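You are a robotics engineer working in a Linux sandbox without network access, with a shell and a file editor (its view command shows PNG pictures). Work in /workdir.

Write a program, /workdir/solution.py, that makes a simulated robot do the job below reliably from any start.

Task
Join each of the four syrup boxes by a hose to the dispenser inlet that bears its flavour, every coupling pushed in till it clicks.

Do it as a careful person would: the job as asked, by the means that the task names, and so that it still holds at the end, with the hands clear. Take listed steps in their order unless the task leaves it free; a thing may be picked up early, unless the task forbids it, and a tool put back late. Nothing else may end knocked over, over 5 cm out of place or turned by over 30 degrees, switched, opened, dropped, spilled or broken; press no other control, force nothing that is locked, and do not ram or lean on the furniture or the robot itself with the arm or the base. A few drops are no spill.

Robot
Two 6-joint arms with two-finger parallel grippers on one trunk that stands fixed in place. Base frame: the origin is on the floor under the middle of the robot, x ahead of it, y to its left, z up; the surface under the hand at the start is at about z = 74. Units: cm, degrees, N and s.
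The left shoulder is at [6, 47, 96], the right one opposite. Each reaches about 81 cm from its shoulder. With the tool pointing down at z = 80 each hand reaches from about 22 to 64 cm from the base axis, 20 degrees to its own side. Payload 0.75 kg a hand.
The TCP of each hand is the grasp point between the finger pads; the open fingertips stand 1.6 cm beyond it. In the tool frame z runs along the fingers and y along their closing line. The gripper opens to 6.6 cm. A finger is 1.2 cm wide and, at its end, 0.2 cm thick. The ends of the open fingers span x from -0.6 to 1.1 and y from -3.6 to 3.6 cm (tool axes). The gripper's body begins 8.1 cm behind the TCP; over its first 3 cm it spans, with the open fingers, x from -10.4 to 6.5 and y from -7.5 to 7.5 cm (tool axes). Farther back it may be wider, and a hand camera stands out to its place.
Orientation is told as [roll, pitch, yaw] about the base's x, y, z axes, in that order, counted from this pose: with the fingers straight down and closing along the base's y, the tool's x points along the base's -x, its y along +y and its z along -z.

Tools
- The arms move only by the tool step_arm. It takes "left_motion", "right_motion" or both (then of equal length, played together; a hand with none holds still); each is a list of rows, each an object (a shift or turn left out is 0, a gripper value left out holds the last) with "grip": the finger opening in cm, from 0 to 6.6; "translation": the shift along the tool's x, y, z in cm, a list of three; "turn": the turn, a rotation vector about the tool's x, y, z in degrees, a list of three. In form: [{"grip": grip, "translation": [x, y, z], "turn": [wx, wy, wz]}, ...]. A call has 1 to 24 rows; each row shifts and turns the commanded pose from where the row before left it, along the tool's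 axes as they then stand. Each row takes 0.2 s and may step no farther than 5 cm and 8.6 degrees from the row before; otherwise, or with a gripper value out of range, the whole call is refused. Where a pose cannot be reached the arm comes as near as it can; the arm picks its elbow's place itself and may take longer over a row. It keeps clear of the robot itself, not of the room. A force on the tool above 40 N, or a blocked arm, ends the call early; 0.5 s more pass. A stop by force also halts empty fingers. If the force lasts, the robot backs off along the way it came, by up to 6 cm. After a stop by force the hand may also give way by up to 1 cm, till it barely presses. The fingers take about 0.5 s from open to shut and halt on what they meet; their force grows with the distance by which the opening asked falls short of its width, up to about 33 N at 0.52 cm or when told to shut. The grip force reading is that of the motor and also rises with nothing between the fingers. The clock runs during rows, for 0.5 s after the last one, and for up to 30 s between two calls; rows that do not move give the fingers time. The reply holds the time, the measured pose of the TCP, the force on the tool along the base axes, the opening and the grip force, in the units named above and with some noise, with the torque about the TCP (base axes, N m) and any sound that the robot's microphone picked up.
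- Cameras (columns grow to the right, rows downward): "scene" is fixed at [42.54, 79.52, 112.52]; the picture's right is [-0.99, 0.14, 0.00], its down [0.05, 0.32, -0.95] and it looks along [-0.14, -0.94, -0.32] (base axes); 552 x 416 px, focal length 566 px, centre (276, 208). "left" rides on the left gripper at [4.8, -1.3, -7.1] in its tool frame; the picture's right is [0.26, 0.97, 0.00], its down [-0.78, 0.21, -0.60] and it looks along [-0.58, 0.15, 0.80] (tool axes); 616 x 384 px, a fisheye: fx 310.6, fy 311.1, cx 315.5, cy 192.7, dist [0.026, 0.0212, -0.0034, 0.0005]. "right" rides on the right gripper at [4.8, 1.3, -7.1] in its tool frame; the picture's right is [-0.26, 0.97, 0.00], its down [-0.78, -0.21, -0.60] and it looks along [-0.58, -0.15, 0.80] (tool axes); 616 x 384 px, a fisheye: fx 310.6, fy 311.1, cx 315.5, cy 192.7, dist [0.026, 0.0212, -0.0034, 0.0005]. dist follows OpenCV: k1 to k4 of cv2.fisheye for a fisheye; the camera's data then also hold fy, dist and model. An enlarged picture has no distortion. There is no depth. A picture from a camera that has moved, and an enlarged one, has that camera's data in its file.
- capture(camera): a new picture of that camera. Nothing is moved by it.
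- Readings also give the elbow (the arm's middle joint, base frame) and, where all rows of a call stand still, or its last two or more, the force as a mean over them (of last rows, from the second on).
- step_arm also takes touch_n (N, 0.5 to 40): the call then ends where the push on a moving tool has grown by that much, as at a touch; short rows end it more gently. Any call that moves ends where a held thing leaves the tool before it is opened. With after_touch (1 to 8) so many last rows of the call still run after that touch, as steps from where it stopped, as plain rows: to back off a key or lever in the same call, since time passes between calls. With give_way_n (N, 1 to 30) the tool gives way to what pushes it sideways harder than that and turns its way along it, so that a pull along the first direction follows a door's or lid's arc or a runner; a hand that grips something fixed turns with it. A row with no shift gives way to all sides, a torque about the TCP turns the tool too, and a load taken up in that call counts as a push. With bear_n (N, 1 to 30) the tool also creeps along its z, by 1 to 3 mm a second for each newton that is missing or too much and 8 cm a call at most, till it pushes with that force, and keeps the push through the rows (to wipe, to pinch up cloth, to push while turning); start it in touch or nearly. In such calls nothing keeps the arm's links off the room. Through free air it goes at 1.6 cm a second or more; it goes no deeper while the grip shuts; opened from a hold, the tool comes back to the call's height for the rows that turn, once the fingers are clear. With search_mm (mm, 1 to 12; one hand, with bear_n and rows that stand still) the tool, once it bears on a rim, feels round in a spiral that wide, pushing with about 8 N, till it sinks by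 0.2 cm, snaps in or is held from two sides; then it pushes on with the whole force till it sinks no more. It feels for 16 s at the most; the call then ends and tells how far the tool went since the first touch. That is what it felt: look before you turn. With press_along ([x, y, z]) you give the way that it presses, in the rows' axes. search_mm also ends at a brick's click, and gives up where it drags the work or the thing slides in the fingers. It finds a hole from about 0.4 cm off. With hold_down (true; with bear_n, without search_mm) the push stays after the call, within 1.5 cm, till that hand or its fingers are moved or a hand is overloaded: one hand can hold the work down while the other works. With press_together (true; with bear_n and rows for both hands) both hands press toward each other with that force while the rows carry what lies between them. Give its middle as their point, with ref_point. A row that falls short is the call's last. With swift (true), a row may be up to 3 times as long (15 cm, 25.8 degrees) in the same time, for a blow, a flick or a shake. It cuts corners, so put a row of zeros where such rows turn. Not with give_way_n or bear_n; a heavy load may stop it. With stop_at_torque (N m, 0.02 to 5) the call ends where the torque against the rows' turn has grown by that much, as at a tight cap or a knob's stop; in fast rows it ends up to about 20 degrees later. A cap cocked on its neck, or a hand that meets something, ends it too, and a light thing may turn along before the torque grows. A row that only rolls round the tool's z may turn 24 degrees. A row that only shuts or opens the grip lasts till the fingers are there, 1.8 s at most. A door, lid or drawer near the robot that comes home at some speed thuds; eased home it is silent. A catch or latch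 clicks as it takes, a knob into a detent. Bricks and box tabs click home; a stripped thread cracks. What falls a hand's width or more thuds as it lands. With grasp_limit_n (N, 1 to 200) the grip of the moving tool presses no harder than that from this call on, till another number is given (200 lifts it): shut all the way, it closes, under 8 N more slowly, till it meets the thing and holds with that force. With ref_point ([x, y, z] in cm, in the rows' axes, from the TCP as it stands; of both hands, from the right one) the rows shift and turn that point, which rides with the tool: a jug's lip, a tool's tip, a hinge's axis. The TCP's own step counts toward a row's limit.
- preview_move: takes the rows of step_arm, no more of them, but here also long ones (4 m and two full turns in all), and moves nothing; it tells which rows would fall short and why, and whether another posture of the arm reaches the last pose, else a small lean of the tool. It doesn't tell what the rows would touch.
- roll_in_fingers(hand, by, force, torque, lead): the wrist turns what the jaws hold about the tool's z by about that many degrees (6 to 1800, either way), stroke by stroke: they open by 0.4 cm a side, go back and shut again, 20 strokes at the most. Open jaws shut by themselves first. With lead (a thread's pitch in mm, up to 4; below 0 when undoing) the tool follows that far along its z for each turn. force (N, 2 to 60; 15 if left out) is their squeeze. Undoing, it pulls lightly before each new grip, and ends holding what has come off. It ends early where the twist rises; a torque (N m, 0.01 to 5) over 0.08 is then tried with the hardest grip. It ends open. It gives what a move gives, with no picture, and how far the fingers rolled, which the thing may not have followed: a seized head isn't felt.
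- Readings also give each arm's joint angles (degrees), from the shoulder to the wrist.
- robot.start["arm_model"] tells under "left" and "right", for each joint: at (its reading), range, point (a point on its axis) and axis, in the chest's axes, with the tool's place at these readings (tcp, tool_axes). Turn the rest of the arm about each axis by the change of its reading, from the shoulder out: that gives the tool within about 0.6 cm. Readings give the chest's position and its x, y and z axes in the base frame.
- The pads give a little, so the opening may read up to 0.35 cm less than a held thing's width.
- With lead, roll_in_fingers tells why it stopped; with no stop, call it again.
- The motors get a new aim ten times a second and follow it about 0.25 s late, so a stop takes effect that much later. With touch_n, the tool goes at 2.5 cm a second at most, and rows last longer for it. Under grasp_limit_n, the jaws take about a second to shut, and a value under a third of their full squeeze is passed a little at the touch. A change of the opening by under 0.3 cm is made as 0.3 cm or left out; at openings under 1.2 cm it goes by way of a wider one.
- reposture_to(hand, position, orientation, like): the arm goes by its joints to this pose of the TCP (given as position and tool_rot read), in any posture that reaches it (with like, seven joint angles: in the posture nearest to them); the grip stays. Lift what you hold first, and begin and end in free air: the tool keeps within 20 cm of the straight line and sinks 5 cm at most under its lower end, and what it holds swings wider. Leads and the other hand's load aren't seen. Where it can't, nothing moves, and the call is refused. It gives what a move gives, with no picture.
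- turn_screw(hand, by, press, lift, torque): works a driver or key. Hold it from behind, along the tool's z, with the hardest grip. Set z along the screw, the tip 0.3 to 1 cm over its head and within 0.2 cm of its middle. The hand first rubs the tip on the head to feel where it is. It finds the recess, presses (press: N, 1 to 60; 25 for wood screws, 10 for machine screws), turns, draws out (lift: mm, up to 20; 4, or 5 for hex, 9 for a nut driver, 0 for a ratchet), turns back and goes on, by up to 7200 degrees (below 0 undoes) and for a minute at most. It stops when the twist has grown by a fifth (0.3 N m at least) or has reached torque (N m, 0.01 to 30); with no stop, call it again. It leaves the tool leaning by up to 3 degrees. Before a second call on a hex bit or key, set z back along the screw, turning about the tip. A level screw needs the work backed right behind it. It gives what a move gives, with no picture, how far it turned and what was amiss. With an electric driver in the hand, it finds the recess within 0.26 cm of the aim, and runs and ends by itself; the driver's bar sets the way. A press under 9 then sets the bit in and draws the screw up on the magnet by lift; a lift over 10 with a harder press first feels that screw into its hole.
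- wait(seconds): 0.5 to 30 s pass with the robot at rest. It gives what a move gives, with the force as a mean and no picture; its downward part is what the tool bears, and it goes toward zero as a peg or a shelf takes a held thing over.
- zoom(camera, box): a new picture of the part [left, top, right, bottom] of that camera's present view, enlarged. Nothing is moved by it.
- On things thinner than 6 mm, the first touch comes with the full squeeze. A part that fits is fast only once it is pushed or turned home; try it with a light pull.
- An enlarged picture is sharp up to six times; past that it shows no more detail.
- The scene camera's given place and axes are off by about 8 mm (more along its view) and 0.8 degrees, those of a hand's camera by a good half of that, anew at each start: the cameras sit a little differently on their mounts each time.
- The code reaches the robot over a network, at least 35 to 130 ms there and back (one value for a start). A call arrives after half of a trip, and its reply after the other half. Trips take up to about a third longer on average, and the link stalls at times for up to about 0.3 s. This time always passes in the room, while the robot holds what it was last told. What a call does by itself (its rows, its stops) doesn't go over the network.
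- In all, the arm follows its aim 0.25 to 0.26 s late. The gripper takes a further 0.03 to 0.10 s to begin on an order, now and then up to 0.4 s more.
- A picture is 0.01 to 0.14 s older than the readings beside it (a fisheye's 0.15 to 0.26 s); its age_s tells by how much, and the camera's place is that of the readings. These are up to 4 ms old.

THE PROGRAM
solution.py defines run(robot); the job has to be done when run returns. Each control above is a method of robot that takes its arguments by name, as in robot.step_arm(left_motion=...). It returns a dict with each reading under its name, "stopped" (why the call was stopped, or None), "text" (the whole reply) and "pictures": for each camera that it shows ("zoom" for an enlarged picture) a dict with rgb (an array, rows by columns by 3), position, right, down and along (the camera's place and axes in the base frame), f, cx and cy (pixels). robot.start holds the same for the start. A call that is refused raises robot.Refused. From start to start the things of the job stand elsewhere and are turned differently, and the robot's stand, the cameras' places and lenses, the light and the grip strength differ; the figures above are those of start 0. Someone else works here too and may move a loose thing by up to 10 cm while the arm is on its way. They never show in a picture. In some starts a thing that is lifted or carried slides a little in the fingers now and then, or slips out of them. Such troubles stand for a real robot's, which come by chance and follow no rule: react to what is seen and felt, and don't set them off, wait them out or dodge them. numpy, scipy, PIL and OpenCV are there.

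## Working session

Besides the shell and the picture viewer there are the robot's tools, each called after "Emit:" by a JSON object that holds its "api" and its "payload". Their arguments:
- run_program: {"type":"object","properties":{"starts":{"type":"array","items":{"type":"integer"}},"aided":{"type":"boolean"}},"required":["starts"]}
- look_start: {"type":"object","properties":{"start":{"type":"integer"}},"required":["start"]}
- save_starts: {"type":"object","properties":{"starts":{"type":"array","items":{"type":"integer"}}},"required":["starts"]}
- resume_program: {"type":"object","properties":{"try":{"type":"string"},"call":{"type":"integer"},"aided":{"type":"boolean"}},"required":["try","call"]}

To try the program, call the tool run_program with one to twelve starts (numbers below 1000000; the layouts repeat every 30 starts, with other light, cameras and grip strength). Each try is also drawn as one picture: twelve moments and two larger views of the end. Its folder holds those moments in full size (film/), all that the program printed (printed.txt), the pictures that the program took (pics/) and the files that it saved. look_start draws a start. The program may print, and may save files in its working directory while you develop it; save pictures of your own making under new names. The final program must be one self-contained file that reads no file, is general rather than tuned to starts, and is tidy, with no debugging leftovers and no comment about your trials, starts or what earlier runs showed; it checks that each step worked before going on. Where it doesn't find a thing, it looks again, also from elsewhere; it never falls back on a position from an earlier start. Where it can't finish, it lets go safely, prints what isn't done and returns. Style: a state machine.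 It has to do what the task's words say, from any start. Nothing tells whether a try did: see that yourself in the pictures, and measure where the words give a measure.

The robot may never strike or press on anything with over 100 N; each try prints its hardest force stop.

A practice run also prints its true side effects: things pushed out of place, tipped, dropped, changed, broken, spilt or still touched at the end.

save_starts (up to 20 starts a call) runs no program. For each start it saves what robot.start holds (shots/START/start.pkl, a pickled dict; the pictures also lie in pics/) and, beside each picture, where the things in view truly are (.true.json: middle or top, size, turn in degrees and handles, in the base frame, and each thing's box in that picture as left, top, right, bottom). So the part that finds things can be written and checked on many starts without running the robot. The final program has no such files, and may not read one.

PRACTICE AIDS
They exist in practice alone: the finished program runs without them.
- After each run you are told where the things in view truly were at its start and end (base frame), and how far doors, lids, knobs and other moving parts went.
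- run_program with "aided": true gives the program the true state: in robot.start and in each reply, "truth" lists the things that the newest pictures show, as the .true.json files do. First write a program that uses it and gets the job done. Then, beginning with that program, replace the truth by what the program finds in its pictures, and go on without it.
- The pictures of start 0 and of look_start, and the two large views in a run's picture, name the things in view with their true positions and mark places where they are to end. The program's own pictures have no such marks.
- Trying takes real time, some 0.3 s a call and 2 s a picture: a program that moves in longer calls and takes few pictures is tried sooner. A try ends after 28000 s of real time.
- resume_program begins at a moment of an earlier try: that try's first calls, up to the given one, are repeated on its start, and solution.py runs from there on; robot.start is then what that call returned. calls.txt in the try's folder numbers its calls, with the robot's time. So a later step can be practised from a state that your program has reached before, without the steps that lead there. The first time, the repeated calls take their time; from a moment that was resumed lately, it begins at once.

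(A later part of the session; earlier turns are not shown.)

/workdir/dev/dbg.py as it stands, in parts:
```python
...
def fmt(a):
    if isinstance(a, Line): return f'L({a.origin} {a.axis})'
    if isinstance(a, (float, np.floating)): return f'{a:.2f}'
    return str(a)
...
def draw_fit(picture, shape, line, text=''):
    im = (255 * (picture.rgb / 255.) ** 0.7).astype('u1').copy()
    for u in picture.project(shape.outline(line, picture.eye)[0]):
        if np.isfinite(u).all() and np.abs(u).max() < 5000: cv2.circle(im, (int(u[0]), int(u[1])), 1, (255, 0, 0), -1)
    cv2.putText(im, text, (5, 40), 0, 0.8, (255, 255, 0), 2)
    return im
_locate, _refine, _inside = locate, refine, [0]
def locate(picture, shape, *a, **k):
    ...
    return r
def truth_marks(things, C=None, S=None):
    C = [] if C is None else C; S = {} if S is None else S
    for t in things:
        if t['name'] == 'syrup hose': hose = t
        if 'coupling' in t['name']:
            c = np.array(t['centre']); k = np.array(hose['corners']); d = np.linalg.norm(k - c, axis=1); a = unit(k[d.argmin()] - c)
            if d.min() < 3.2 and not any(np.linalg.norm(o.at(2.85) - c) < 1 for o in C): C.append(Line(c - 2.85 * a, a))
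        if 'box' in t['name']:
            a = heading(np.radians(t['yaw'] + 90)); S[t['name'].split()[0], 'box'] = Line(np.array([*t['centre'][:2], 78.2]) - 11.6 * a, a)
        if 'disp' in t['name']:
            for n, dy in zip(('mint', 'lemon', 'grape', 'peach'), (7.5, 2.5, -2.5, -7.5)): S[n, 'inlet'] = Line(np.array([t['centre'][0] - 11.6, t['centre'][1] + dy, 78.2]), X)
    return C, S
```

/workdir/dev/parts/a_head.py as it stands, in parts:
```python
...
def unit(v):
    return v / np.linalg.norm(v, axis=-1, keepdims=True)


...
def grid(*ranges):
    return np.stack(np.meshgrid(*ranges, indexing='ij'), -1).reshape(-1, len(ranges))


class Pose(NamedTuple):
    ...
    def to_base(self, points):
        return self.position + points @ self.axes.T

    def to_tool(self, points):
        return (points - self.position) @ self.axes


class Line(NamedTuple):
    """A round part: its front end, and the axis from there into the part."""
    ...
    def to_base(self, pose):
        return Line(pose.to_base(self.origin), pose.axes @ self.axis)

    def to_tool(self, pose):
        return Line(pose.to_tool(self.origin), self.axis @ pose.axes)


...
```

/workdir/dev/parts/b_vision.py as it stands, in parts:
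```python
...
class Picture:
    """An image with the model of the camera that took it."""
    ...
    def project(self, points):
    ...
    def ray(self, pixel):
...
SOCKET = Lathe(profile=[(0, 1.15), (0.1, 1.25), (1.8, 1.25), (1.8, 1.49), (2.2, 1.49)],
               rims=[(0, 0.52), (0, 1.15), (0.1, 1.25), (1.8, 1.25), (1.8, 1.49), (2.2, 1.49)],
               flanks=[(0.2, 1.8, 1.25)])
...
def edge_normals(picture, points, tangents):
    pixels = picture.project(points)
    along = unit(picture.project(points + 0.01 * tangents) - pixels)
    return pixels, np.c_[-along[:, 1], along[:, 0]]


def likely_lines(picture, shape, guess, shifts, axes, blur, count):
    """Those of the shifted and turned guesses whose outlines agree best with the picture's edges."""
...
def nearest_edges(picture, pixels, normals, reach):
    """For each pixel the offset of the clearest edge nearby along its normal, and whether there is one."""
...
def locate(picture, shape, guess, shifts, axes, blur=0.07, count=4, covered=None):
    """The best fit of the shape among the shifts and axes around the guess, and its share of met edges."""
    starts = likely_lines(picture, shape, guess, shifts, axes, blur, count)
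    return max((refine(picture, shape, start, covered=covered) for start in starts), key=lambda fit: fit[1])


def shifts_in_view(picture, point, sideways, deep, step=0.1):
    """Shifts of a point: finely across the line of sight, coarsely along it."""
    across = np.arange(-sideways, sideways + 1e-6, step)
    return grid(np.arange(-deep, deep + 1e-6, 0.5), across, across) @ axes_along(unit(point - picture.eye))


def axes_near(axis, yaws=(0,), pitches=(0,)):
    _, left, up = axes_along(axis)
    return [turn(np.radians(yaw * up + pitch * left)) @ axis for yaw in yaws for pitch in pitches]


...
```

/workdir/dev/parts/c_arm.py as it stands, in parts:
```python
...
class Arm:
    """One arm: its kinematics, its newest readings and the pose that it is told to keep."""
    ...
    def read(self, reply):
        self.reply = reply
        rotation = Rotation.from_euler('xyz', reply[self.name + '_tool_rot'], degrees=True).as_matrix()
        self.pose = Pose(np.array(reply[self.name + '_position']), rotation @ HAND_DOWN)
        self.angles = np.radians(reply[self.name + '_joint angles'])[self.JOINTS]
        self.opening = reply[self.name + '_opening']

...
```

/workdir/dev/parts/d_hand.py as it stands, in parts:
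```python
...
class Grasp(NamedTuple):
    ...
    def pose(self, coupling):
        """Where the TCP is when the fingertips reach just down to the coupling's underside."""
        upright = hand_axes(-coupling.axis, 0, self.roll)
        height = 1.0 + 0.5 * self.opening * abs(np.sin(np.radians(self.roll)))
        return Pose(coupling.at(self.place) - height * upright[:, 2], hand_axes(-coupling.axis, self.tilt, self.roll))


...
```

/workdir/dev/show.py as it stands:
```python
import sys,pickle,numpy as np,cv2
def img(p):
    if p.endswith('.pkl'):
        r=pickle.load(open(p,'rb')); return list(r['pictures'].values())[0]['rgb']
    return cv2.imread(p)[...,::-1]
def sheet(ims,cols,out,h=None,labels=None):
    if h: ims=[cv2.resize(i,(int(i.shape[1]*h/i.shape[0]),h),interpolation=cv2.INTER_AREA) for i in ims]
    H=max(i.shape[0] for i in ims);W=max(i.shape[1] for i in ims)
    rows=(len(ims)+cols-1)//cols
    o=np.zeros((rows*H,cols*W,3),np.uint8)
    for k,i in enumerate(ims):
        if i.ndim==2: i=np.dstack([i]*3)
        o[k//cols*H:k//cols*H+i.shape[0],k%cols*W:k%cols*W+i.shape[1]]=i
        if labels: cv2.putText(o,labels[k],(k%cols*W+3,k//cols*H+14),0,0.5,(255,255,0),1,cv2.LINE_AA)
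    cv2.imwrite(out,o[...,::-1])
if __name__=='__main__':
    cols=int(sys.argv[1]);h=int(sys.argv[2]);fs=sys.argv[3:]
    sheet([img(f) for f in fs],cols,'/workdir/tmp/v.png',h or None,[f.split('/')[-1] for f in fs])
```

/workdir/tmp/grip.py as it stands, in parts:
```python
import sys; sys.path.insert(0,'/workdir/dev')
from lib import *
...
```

View /workdir/tmp/v.png

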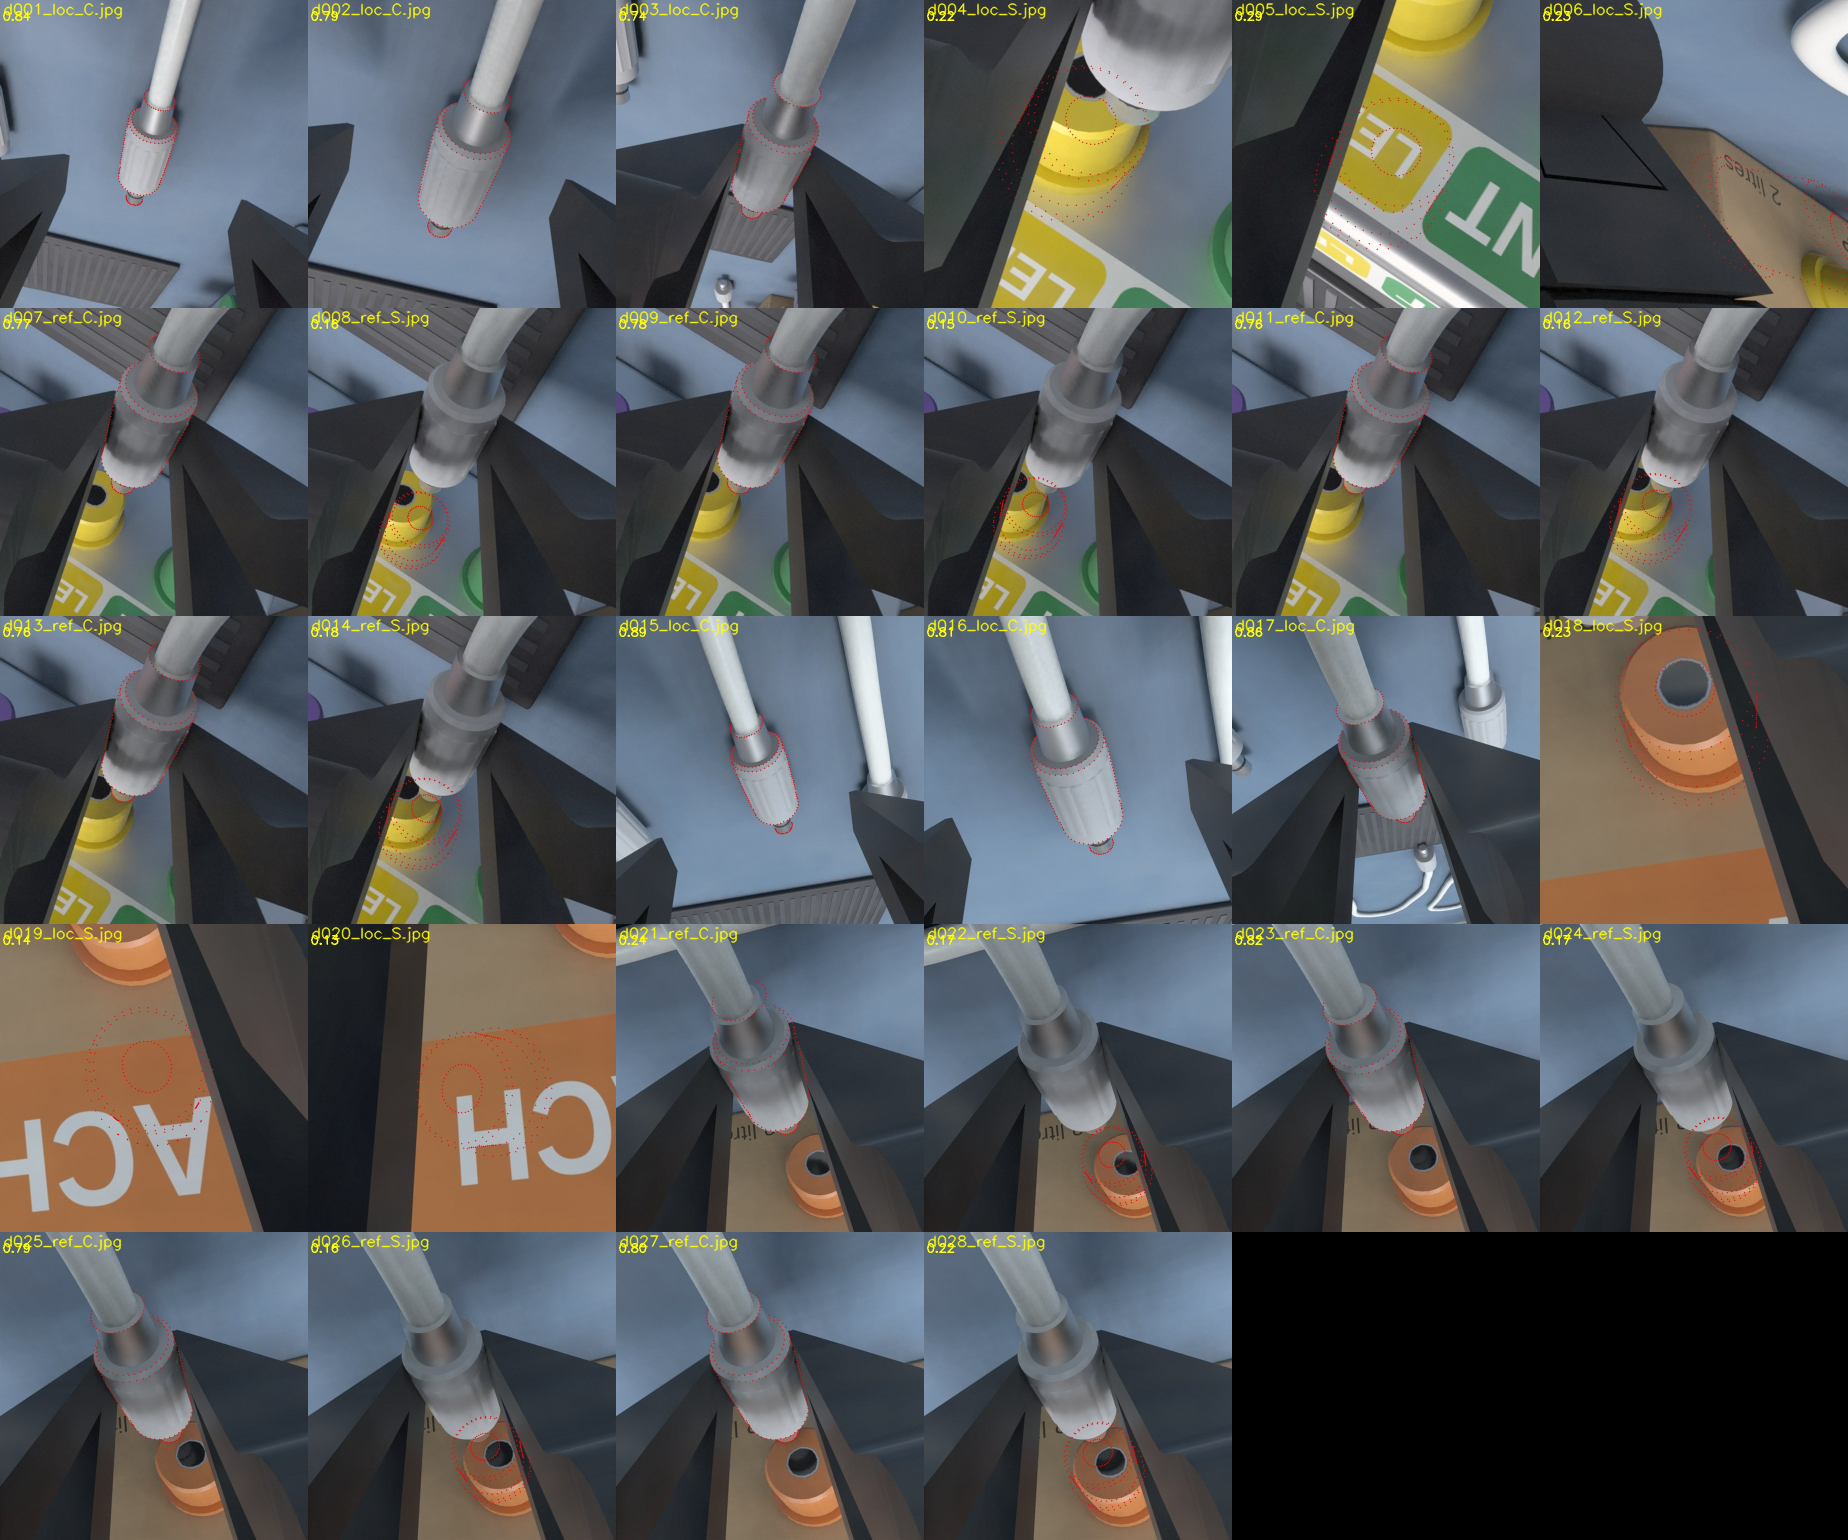

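```bash
cd /workdir; ls runs/019_start0/pics | head -50; cat > dev/off.py <<'E'
import glob,json,os,sys,pickle,types,time
exec(''.join(open(f).read() for f in sorted(glob.glob('/workdir/dev/parts/*.py'))))
exec(open('/workdir/dev/dbg.py').read().split('_locate, _refine')[0]); exec('def truth_marks'+open('/workdir/dev/dbg.py').read().split('def truth_marks')[1])
note=lambda *a: print(*[fmt(x) for x in a])
sys.path.insert(0,'/workdir/dev')
from show import sheet
def load(f):
    d=json.load(open(f.replace('.png','.json'))); d['rgb']=cv2.imread(f)[...,::-1].copy(); return Picture(d)
E
cat runs/019_start0/pics/$(ls runs/019_start0/pics | grep zoom | grep json | head -1)
```

```text
000_left.json
000_left.png
000_right.json
000_right.png
000_scene.json
000_scene.png
002_left.json
002_left.png
006_right.json
006_right.png
011_left.json
011_left.png
012_zoom.json
012_zoom.png
014_left.json
014_left.png
015_zoom.json
015_zoom.png
022_left.json
022_left.png
023_zoom.json
023_zoom.png
027_left.json
027_left.png
028_zoom.json
028_zoom.png
029_zoom.json
029_zoom.png
030_zoom.json
030_zoom.png
034_zoom.json
034_zoom.png
036_zoom.json
036_zoom.png
038_zoom.json
038_zoom.png
040_zoom.json
040_zoom.png
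063_right.json
063_right.png
064_zoom.json
064_zoom.png
066_right.json
066_right.png
067_zoom.json
067_zoom.png
075_right.json
075_right.png
076_zoom.json
076_zoom.png
{"position": [48.32, 20.12, 85.4], "right": [0.9555, 0.2717, -0.1146], "down": [0.2296, -0.4415, 0.8674], "along": [0.1851, -0.8552, -0.4842], "f": 763.5, "cx": 315.6, "cy": 541.6, "age_s": 0.206}
```

```bash
cd /workdir; ls runs/019_start0/pics | grep png | tail -9; cat > tmp/t1.py <<'E'
exec(open('/workdir/dev/off.py').read())
ims=[]
for f,uv,d in(('081_zoom',(385,135),15),('087_zoom',(405,480),12),('093_zoom',(375,460),11),('034_zoom',(195,405),12)):
  try: p=load(f'runs/019_start0/pics/{f}.png')
  except Exception as e: print(e); continue
  m=p.eye+d*p.ray(uv); ax=unit(np.array([1,-.14 if f[:2]!='03' else 0,0]))
  t=time.time(); l,s=locate(p,SOCKET,Line(m-.5*ax,ax),shifts_in_view(p,m,.9,5),axes_near(ax,(-8,0,8),(-5,5))); note(f,p.eye,l,s,time.time()-t)
  ims.append(draw_fit(p,SOCKET,l))
sheet(ims,4,'tmp/v.png',480)
E
python3 tmp/t1.py
```

```text
076_zoom.png
080_right.png
081_zoom.png
082_zoom.png
083_zoom.png
087_zoom.png
089_zoom.png
091_zoom.png
093_zoom.png
081_zoom [ 40.58 -35.34  84.38] L([ 54.95 -38.01  78.91] [ 0.99 -0.11  0.01]) 0.58 1.01
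087_zoom [ 42.43 -35.89  83.28] L([ 54.98 -38.11  78.87] [ 0.99 -0.11  0.02]) 0.61 0.83
093_zoom [ 44.72 -35.69  83.01] L([ 54.99 -38.17  78.85] [ 0.99 -0.11  0.02]) 0.62 0.84
034_zoom [43.05 -0.99 84.02] L([56.11 -3.55 77.92] [1.   0.02 0.02]) 0.49 0.85
```

View /workdir/tmp/v.png

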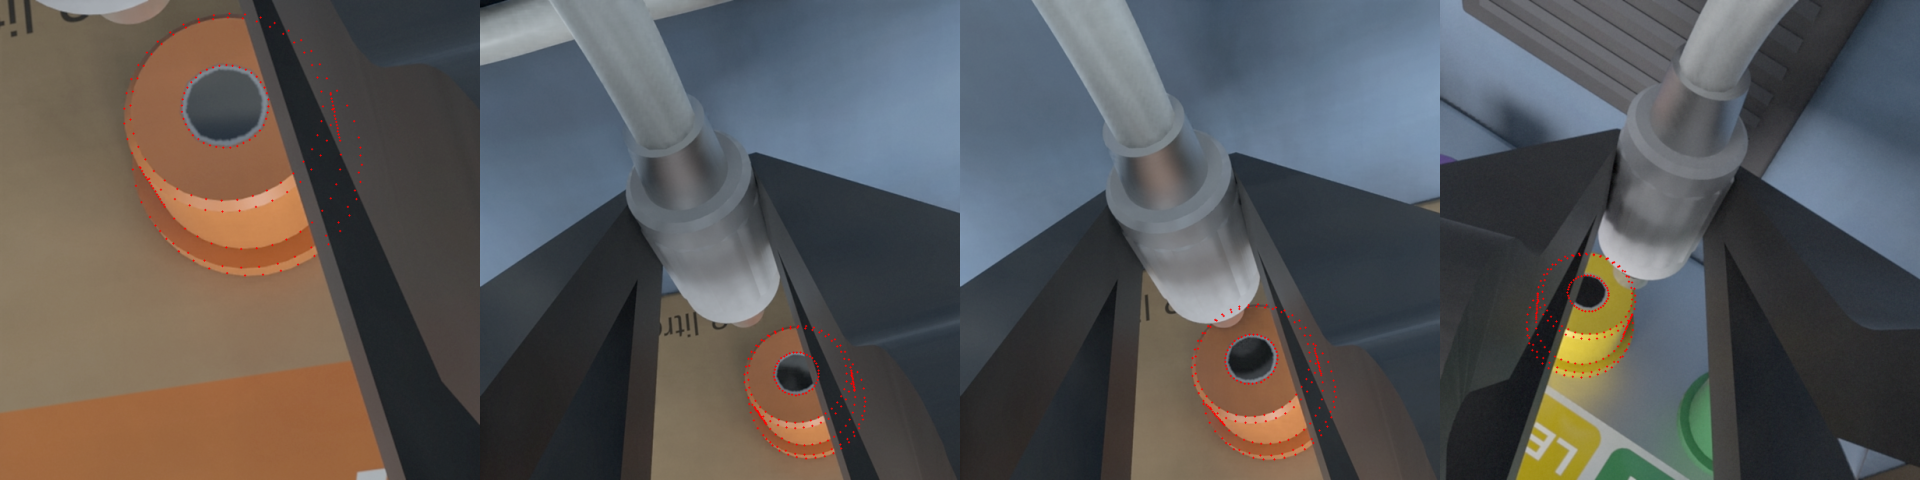

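```bash
cd /workdir; cat > tmp/t2.py <<'E'
exec(open('/workdir/dev/off.py').read())
ims=[]
for s in range(0,12):
    st=pickle.load(open(f'shots/{s}/start.pkl','rb')); a=Arm(types.SimpleNamespace(start=st),'left'); p=Picture(st['pictures']['left'])
    im=cv2.resize((255*(p.rgb/255.)**0.55).astype('u1'),None,fx=2,fy=2,interpolation=cv2.INTER_CUBIC)
    for x in(-0.1,1.1):
        for y in(-3.3,3.3):
            u=p.project(a.pose.to_base(np.array([x,y,1.6])))*2; cv2.circle(im,(int(u[0]),int(u[1])),2,(255,0,0),-1)
    ims.append(im[170:470,330:950]); print(s,a.camera,p.focal,p.centre,a.opening)
sheet(ims,3,'tmp/v.png')
E
python3 tmp/t2.py
```

```text
0 [ 4.88 -1.26 -7.09] [310.6 311.1] [315.5 192.7] 6.6
1 [ 4.79 -1.2  -7.11] [310.6 311.1] [315.5 192.7] 6.6
2 [ 4.75 -1.29 -7.11] [310.6 311.1] [315.5 192.7] 6.59
3 [ 4.78 -1.34 -7.11] [310.6 311.1] [315.5 192.7] 6.6
4 [ 4.84 -1.33 -7.08] [310.6 311.1] [315.5 192.7] 6.61
5 [ 4.77 -1.26 -7.12] [310.6 311.1] [315.5 192.7] 6.6
6 [ 4.85 -1.18 -7.09] [310.6 311.1] [315.5 192.7] 6.59
7 [ 5.02 -1.32 -6.96] [310.6 311.1] [315.5 192.7] 6.6
8 [ 4.85 -1.26 -7.11] [310.6 311.1] [315.5 192.7] 6.61
9 [ 4.77 -1.3  -7.09] [310.6 311.1] [315.5 192.7] 6.59
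10 [ 4.78 -1.24 -7.11] [310.6 311.1] [315.5 192.7] 6.6
11 [ 4.75 -1.31 -7.12] [310.6 311.1] [315.5 192.7] 6.59
```

View /workdir/tmp/v.png

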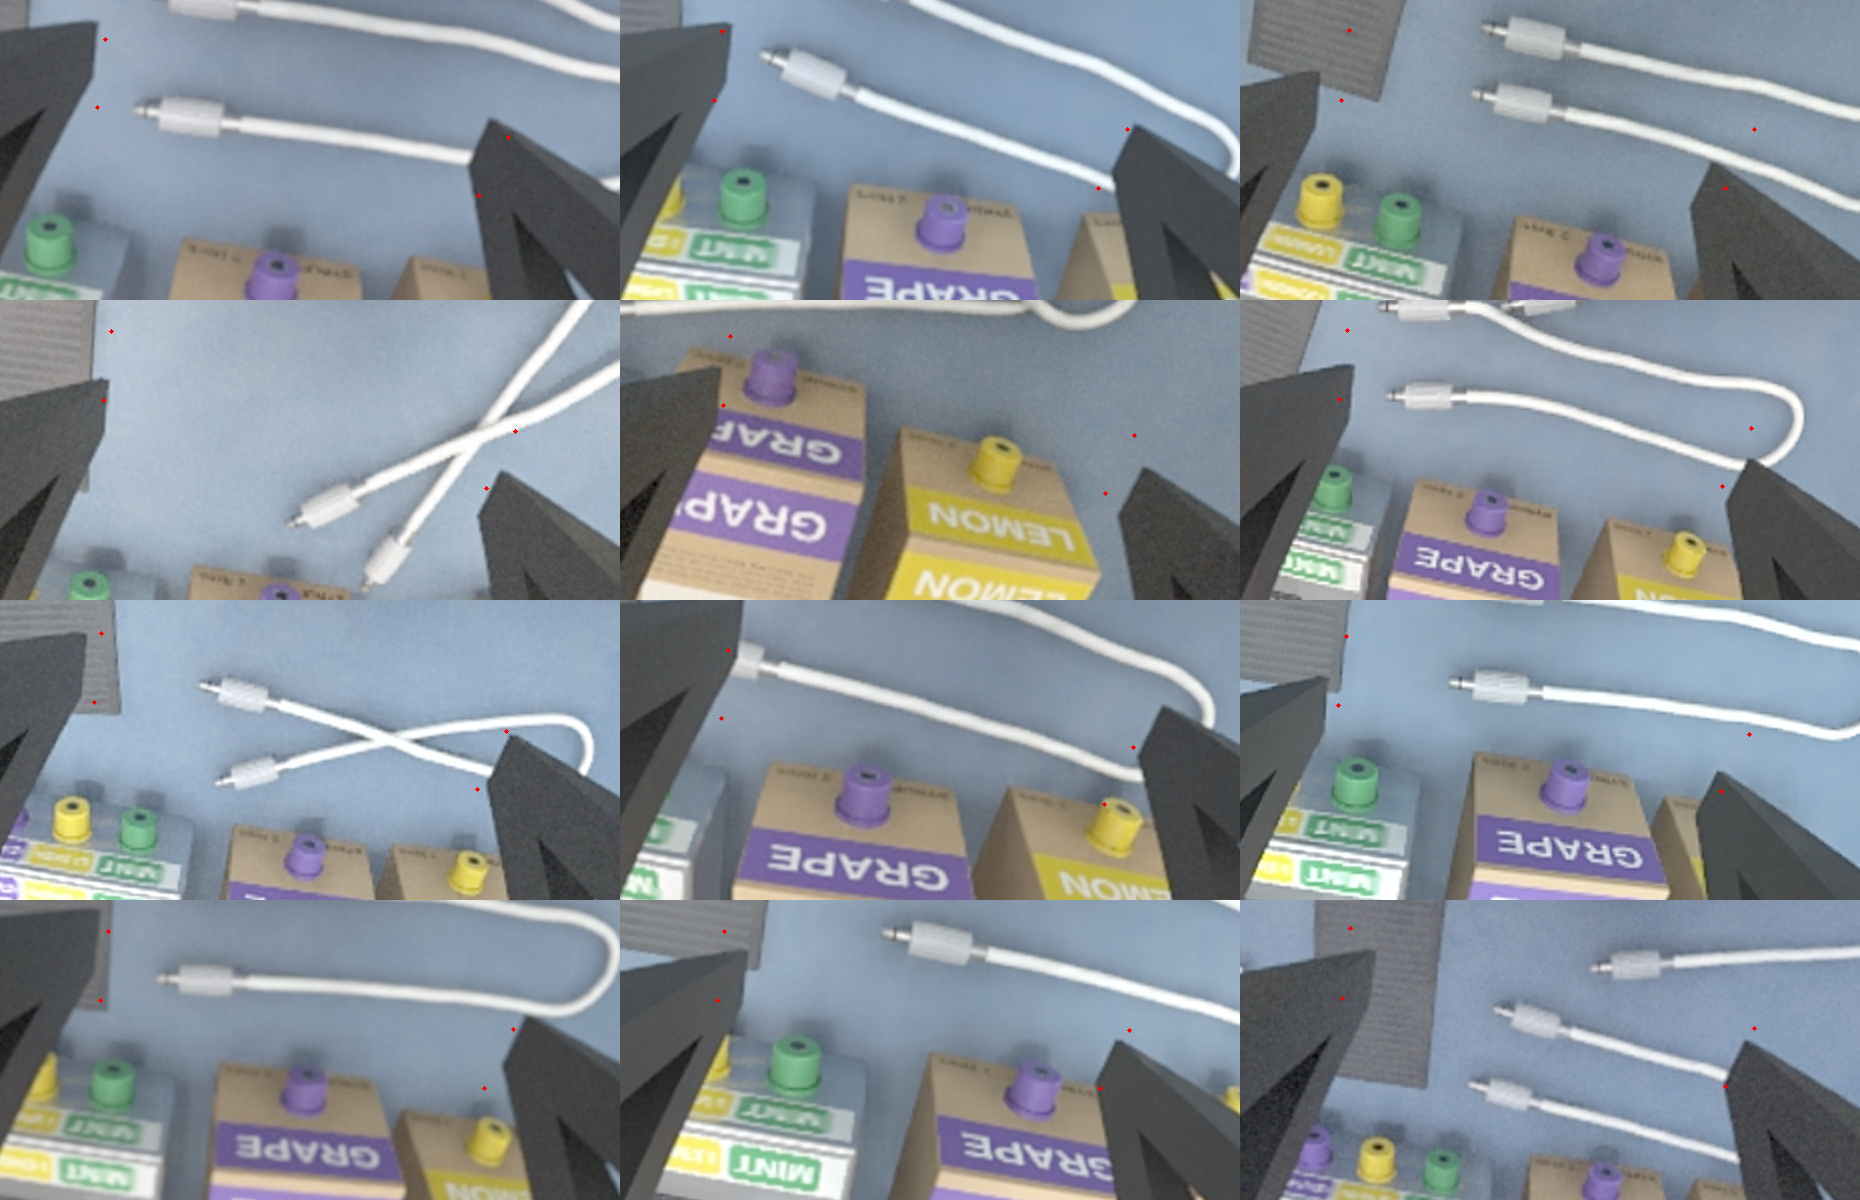

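```bash
cd /workdir; cat > tmp/t3.py <<'E'
exec(open('/workdir/dev/off.py').read())
from scipy.optimize import least_squares
class Fingers:
    profile=[(0,0)]
    def __init__(s,K,w): s.K=K;s.w=w
    def pts(s):
        K=s.K;P=[];T=[]
        for sg in(1,-1):
            Q=(K+[0,s.w/2,0])*[1,sg,1]
            for i,j,n in((0,1,24),(2,3,8),(3,4,24)):
                t=(np.arange(n)+.7)/(n+.4); P.append(Q[i]+t[:,None]*(Q[j]-Q[i])); T.append(np.tile(unit(Q[j]-Q[i]),(n,1)))
        return np.vstack(P),np.vstack(T)
    def outline(s,line,eye):
        P,T=s.pts(); return P+line.origin,T
V=[]
for s in range(30):
    st=pickle.load(open(f'shots/{s}/start.pkl','rb'))
    for h,sg in(('left',-1),('right',1)):
        a=Arm(types.SimpleNamespace(start=st),h); p=Picture(st['pictures'][h]); p.eye=np.array([4.8,1.3*sg,-7.1]); p.axes=p.axes@a.pose.axes; V.append([p,a.opening,np.zeros(3),0])
K=np.array([[2.0,1.3,-1.5],[1.1,.2,1.6],[1.1,0,1.6],[.15,0,1.6],[-.8,.4,-1.5]])
for it in range(7):
    obs=[]
    for v in V:
        p,w=v[:2]; F=Fingers(K,w)
        if it in(0,2,5): l,sh=locate(p,F,Line(np.zeros(3),X),grid(*[np.arange(-1.2,1.21,.12)]*3),[X],blur=.1,count=2) if 0 else (likely_lines(p,F,Line(np.zeros(3),X),grid(*[np.arange(-1.2,1.21,.12)]*3),[X],.12,1)[0],0); v[2]=l.origin
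        P,T=F.outline(Line(v[2],X),0); px,n=edge_normals(p,P,T); o,ok=nearest_edges(p,px,n,[14,10,6,4,3,3,2][it]); obs.append((px+n*o[:,None],n,ok))
    def res(x):
        P=[Fingers(K+x[:15].reshape(5,3),6.6).pts()[0]][0]; S=np.array([v[2] for v in V])+x[15:].reshape(-1,3)
        return np.concatenate([((v[0].project(P+s)-e)*n).sum(1)*ok for v,s,(e,n,ok) in zip(V,S,obs)]+[x[:15]*3,S.mean(0)*300,(K[:,2]+x[2:15:3]-[-1.5,1.6,1.6,1.6,-1.5])*[300,30,30,30,300]])
    r=least_squares(res,np.zeros(15+3*len(V)),loss='soft_l1',f_scale=1,max_nfev=4); K=K+r.x[:15].reshape(5,3)
    for v,d in zip(V,r.x[15:].reshape(-1,3)): v[2]=v[2]+d
    print(it,np.median(np.abs(r.fun)),K.round(2).tolist())
S=np.array([v[2] for v in V]); print(S.std(0),np.abs(S).max(0),S[:2]); print(np.median(np.abs(r.fun[:60*112].reshape(60,-1)),axis=1))
sheet([cv2.resize(draw_fit(v[0],Fingers(K,6.6),Line(v[2],X))[60:300,80:540],None,fx=1.3,fy=1.3) for v in V[:9]],3,'tmp/v.png')
E
python3 tmp/t3.py
```

```text
0 0.5580956332019066 [[1.93, 1.31, -1.49], [1.19, 0.22, 1.63], [1.1, -0.06, 1.62], [0.26, -0.04, 1.59], [-0.82, 0.29, -1.5]]
1 0.3168952564051074 [[1.87, 1.47, -1.49], [1.21, 0.22, 1.62], [1.1, -0.05, 1.59], [0.29, -0.05, 1.58], [-0.78, 0.24, -1.5]]
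2 0.41609872333061576 [[1.89, 1.48, -1.51], [1.23, 0.21, 1.62], [1.1, -0.11, 1.62], [0.33, -0.1, 1.6], [-0.76, 0.19, -1.5]]
3 0.27245672537659293 [[1.89, 1.47, -1.53], [1.24, 0.17, 1.6], [1.1, -0.11, 1.62], [0.32, -0.11, 1.61], [-0.76, 0.19, -1.5]]
4 0.26114692891712477 [[1.89, 1.46, -1.52], [1.24, 0.17, 1.6], [1.1, -0.11, 1.62], [0.32, -0.11, 1.61], [-0.76, 0.18, -1.5]]
5 0.3781404637598007 [[1.89, 1.45, -1.49], [1.25, 0.15, 1.6], [1.1, -0.16, 1.64], [0.34, -0.15, 1.65], [-0.77, 0.16, -1.5]]
6 0.2657363480383687 [[1.85, 1.42, -1.56], [1.21, 0.06, 1.6], [1.1, -0.16, 1.6], [0.3, -0.16, 1.58], [-0.76, 0.12, -1.5]]
[0.36 0.26 0.42] [1.03 0.65 1.29] [[ 0.01 -0.34 -0.02]
 [ 0.06  0.12 -0.95]]
[0.26 0.2  0.15 0.28 0.35 0.29 0.39 0.12 0.46 0.25 0.37 0.2  0.46 0.32 0.24 0.14 0.35 0.34 0.42 0.62 0.54 0.38 0.4  0.17 0.13 0.24 0.26 1.01 0.29 0.74 0.41 0.16 0.66 0.56 0.3  0.11 0.52 0.13 0.45 0.16 0.15 0.3  0.52
 0.64 0.43 0.42 0.12 0.1  0.16 0.13 0.7  0.11 0.28 0.18 0.21 0.24 0.24 0.47 0.81 0.13]
```

View /workdir/tmp/v.png

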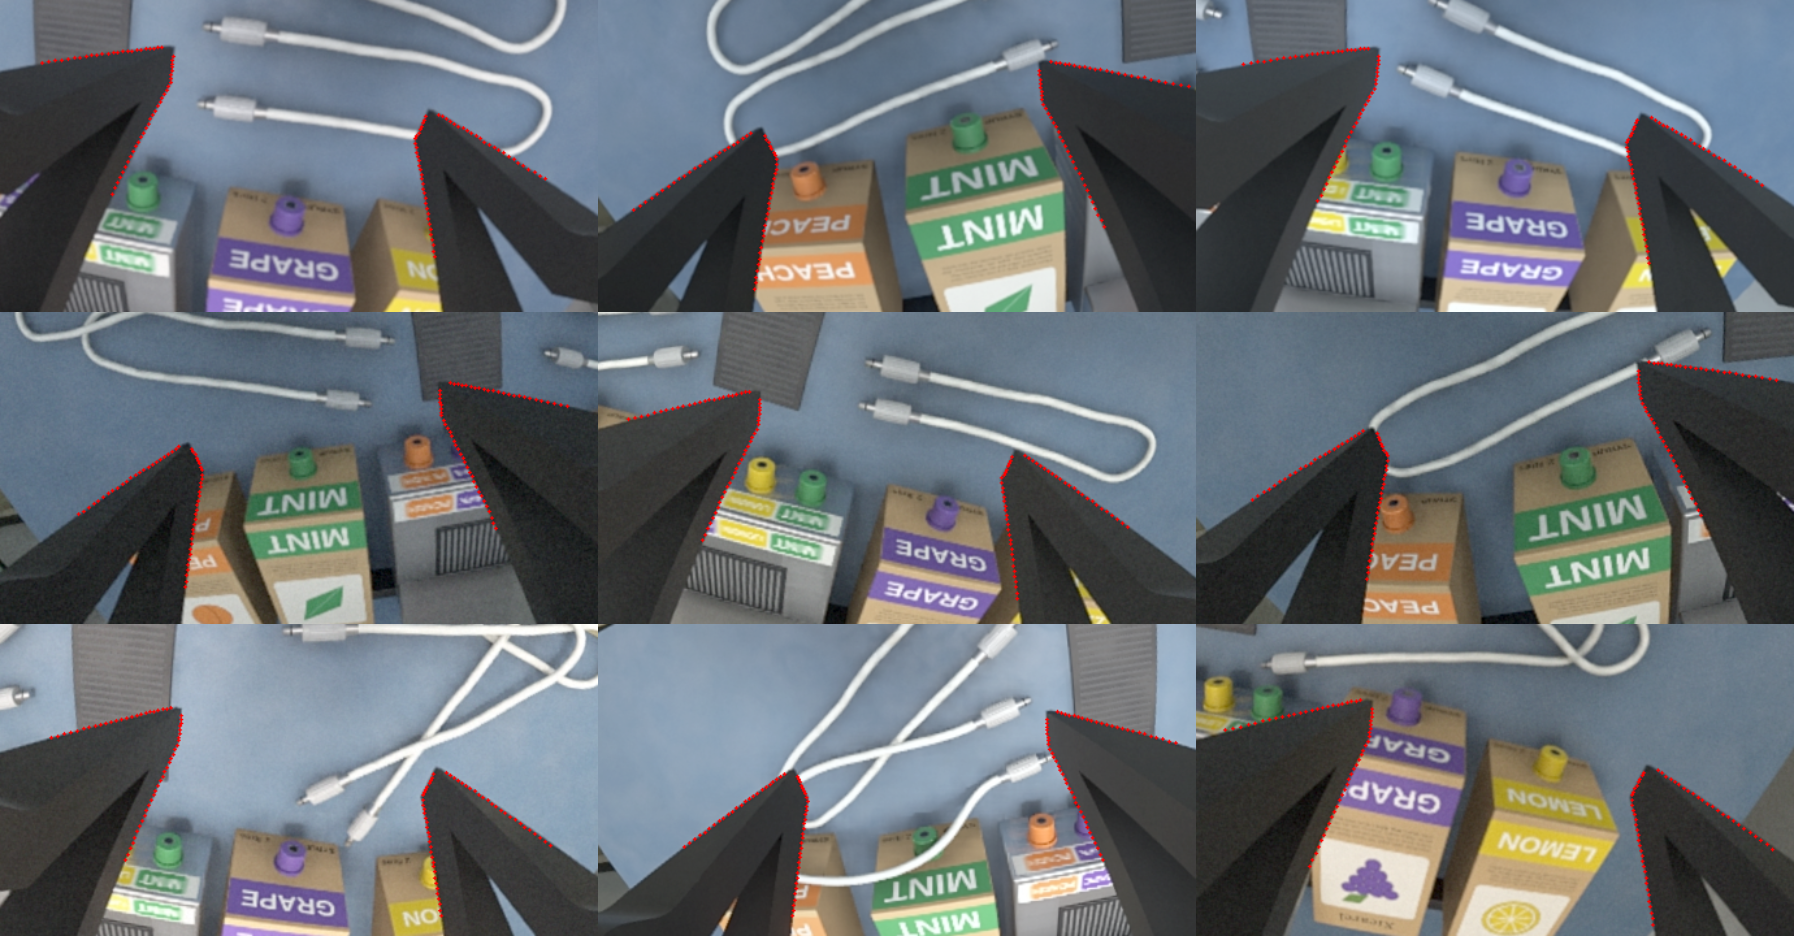

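```bash
cd /workdir; cat > tmp/t4.py <<'E'
src=open('tmp/t3.py').read()
exec(src.split('K=np.array')[0])
K=np.array([[1.87, 1.47, -1.53], [1.24, 0.17, 1.6], [1.1, -0.11, 1.62], [0.32, -0.11, 1.61], [-0.76, 0.19, -1.5]])
W=[]
for i,(h,sg) in enumerate((('left',-1),('right',1))):
  for g in '73':
    r=pickle.load(open(f'runs/016_start3/{h}_{g}.pkl','rb')); a=Arm(types.SimpleNamespace(start=pickle.load(open('shots/3/start.pkl','rb'))),h); a.read(r['arm']); p=Picture(r['pictures'][h])
    print(a.pose.to_tool(p.eye),a.opening); p.eye=np.array([4.8,1.3*sg,-7.1]); p.axes=p.axes@a.pose.axes; F=Fingers(K,a.opening)
    l=likely_lines(p,F,Line(np.zeros(3),X),grid(*[np.arange(-1.5,1.51,.12)]*3),[X],.12,1)[0]; s=l.origin
    for reach in(6,4,3,2):
        P,T=F.outline(Line(s,X),0); px,n=edge_normals(p,P,T); o,ok=nearest_edges(p,px,n,reach); e=px+n*o[:,None]
        rr=least_squares(lambda x:((p.project(P+x)-e)*n).sum(1)*ok,np.zeros(3),loss='cauchy'); s=s+rr.x
    print(h,g,l.origin,s,np.median(np.abs(rr.fun))); W.append((p,a.opening,s,e,n,ok,i))
def res(x):
    return np.concatenate([((p.project(Fingers(K+x[:15].reshape(5,3),w).pts()[0]+W[2*i][2]+x[15+3*i:][:3])-e)*n).sum(1)*ok for p,w,s,e,n,ok,i in W]+[x[:15]*1,x[2:15:3]*100,x[6:7]*100])
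r=least_squares(res,np.zeros(21),loss='cauchy'); print((K+r.x[:15].reshape(5,3)),r.x[15:],np.median(np.abs(r.fun)))
E
python3 tmp/t4.py
```

```text
[ 4.79 -1.35 -7.14] 6.6
left 7 [-0.78  0.06 -0.42] [-0.78  0.07 -0.35] 0.31139945228397536
[ 4.79 -1.35 -7.11] 2.99
left 3 [-0.42 -0.06 -1.14] [-0.55  0.01 -0.8 ] 0.2910000391367392
[ 4.72  1.34 -7.22] 6.6
right 7 [-1.02  0.42 -0.3 ] [-1.03  0.38 -0.23] 0.12356284869085388
[ 4.73  1.34 -7.21] 2.99
right 3 [-0.54  0.54 -1.38] [-0.8   0.43 -0.71] 0.21564350639055024
[[ 1.92  1.53 -1.53]
 [ 1.27  0.18  1.6 ]
 [ 1.1   0.02  1.62]
 [ 0.28  0.02  1.61]
 [-0.78  0.31 -1.5 ]] [-0.17  0.06  0.36 -0.18 -0.03  0.35] 0.18346546499220207
```

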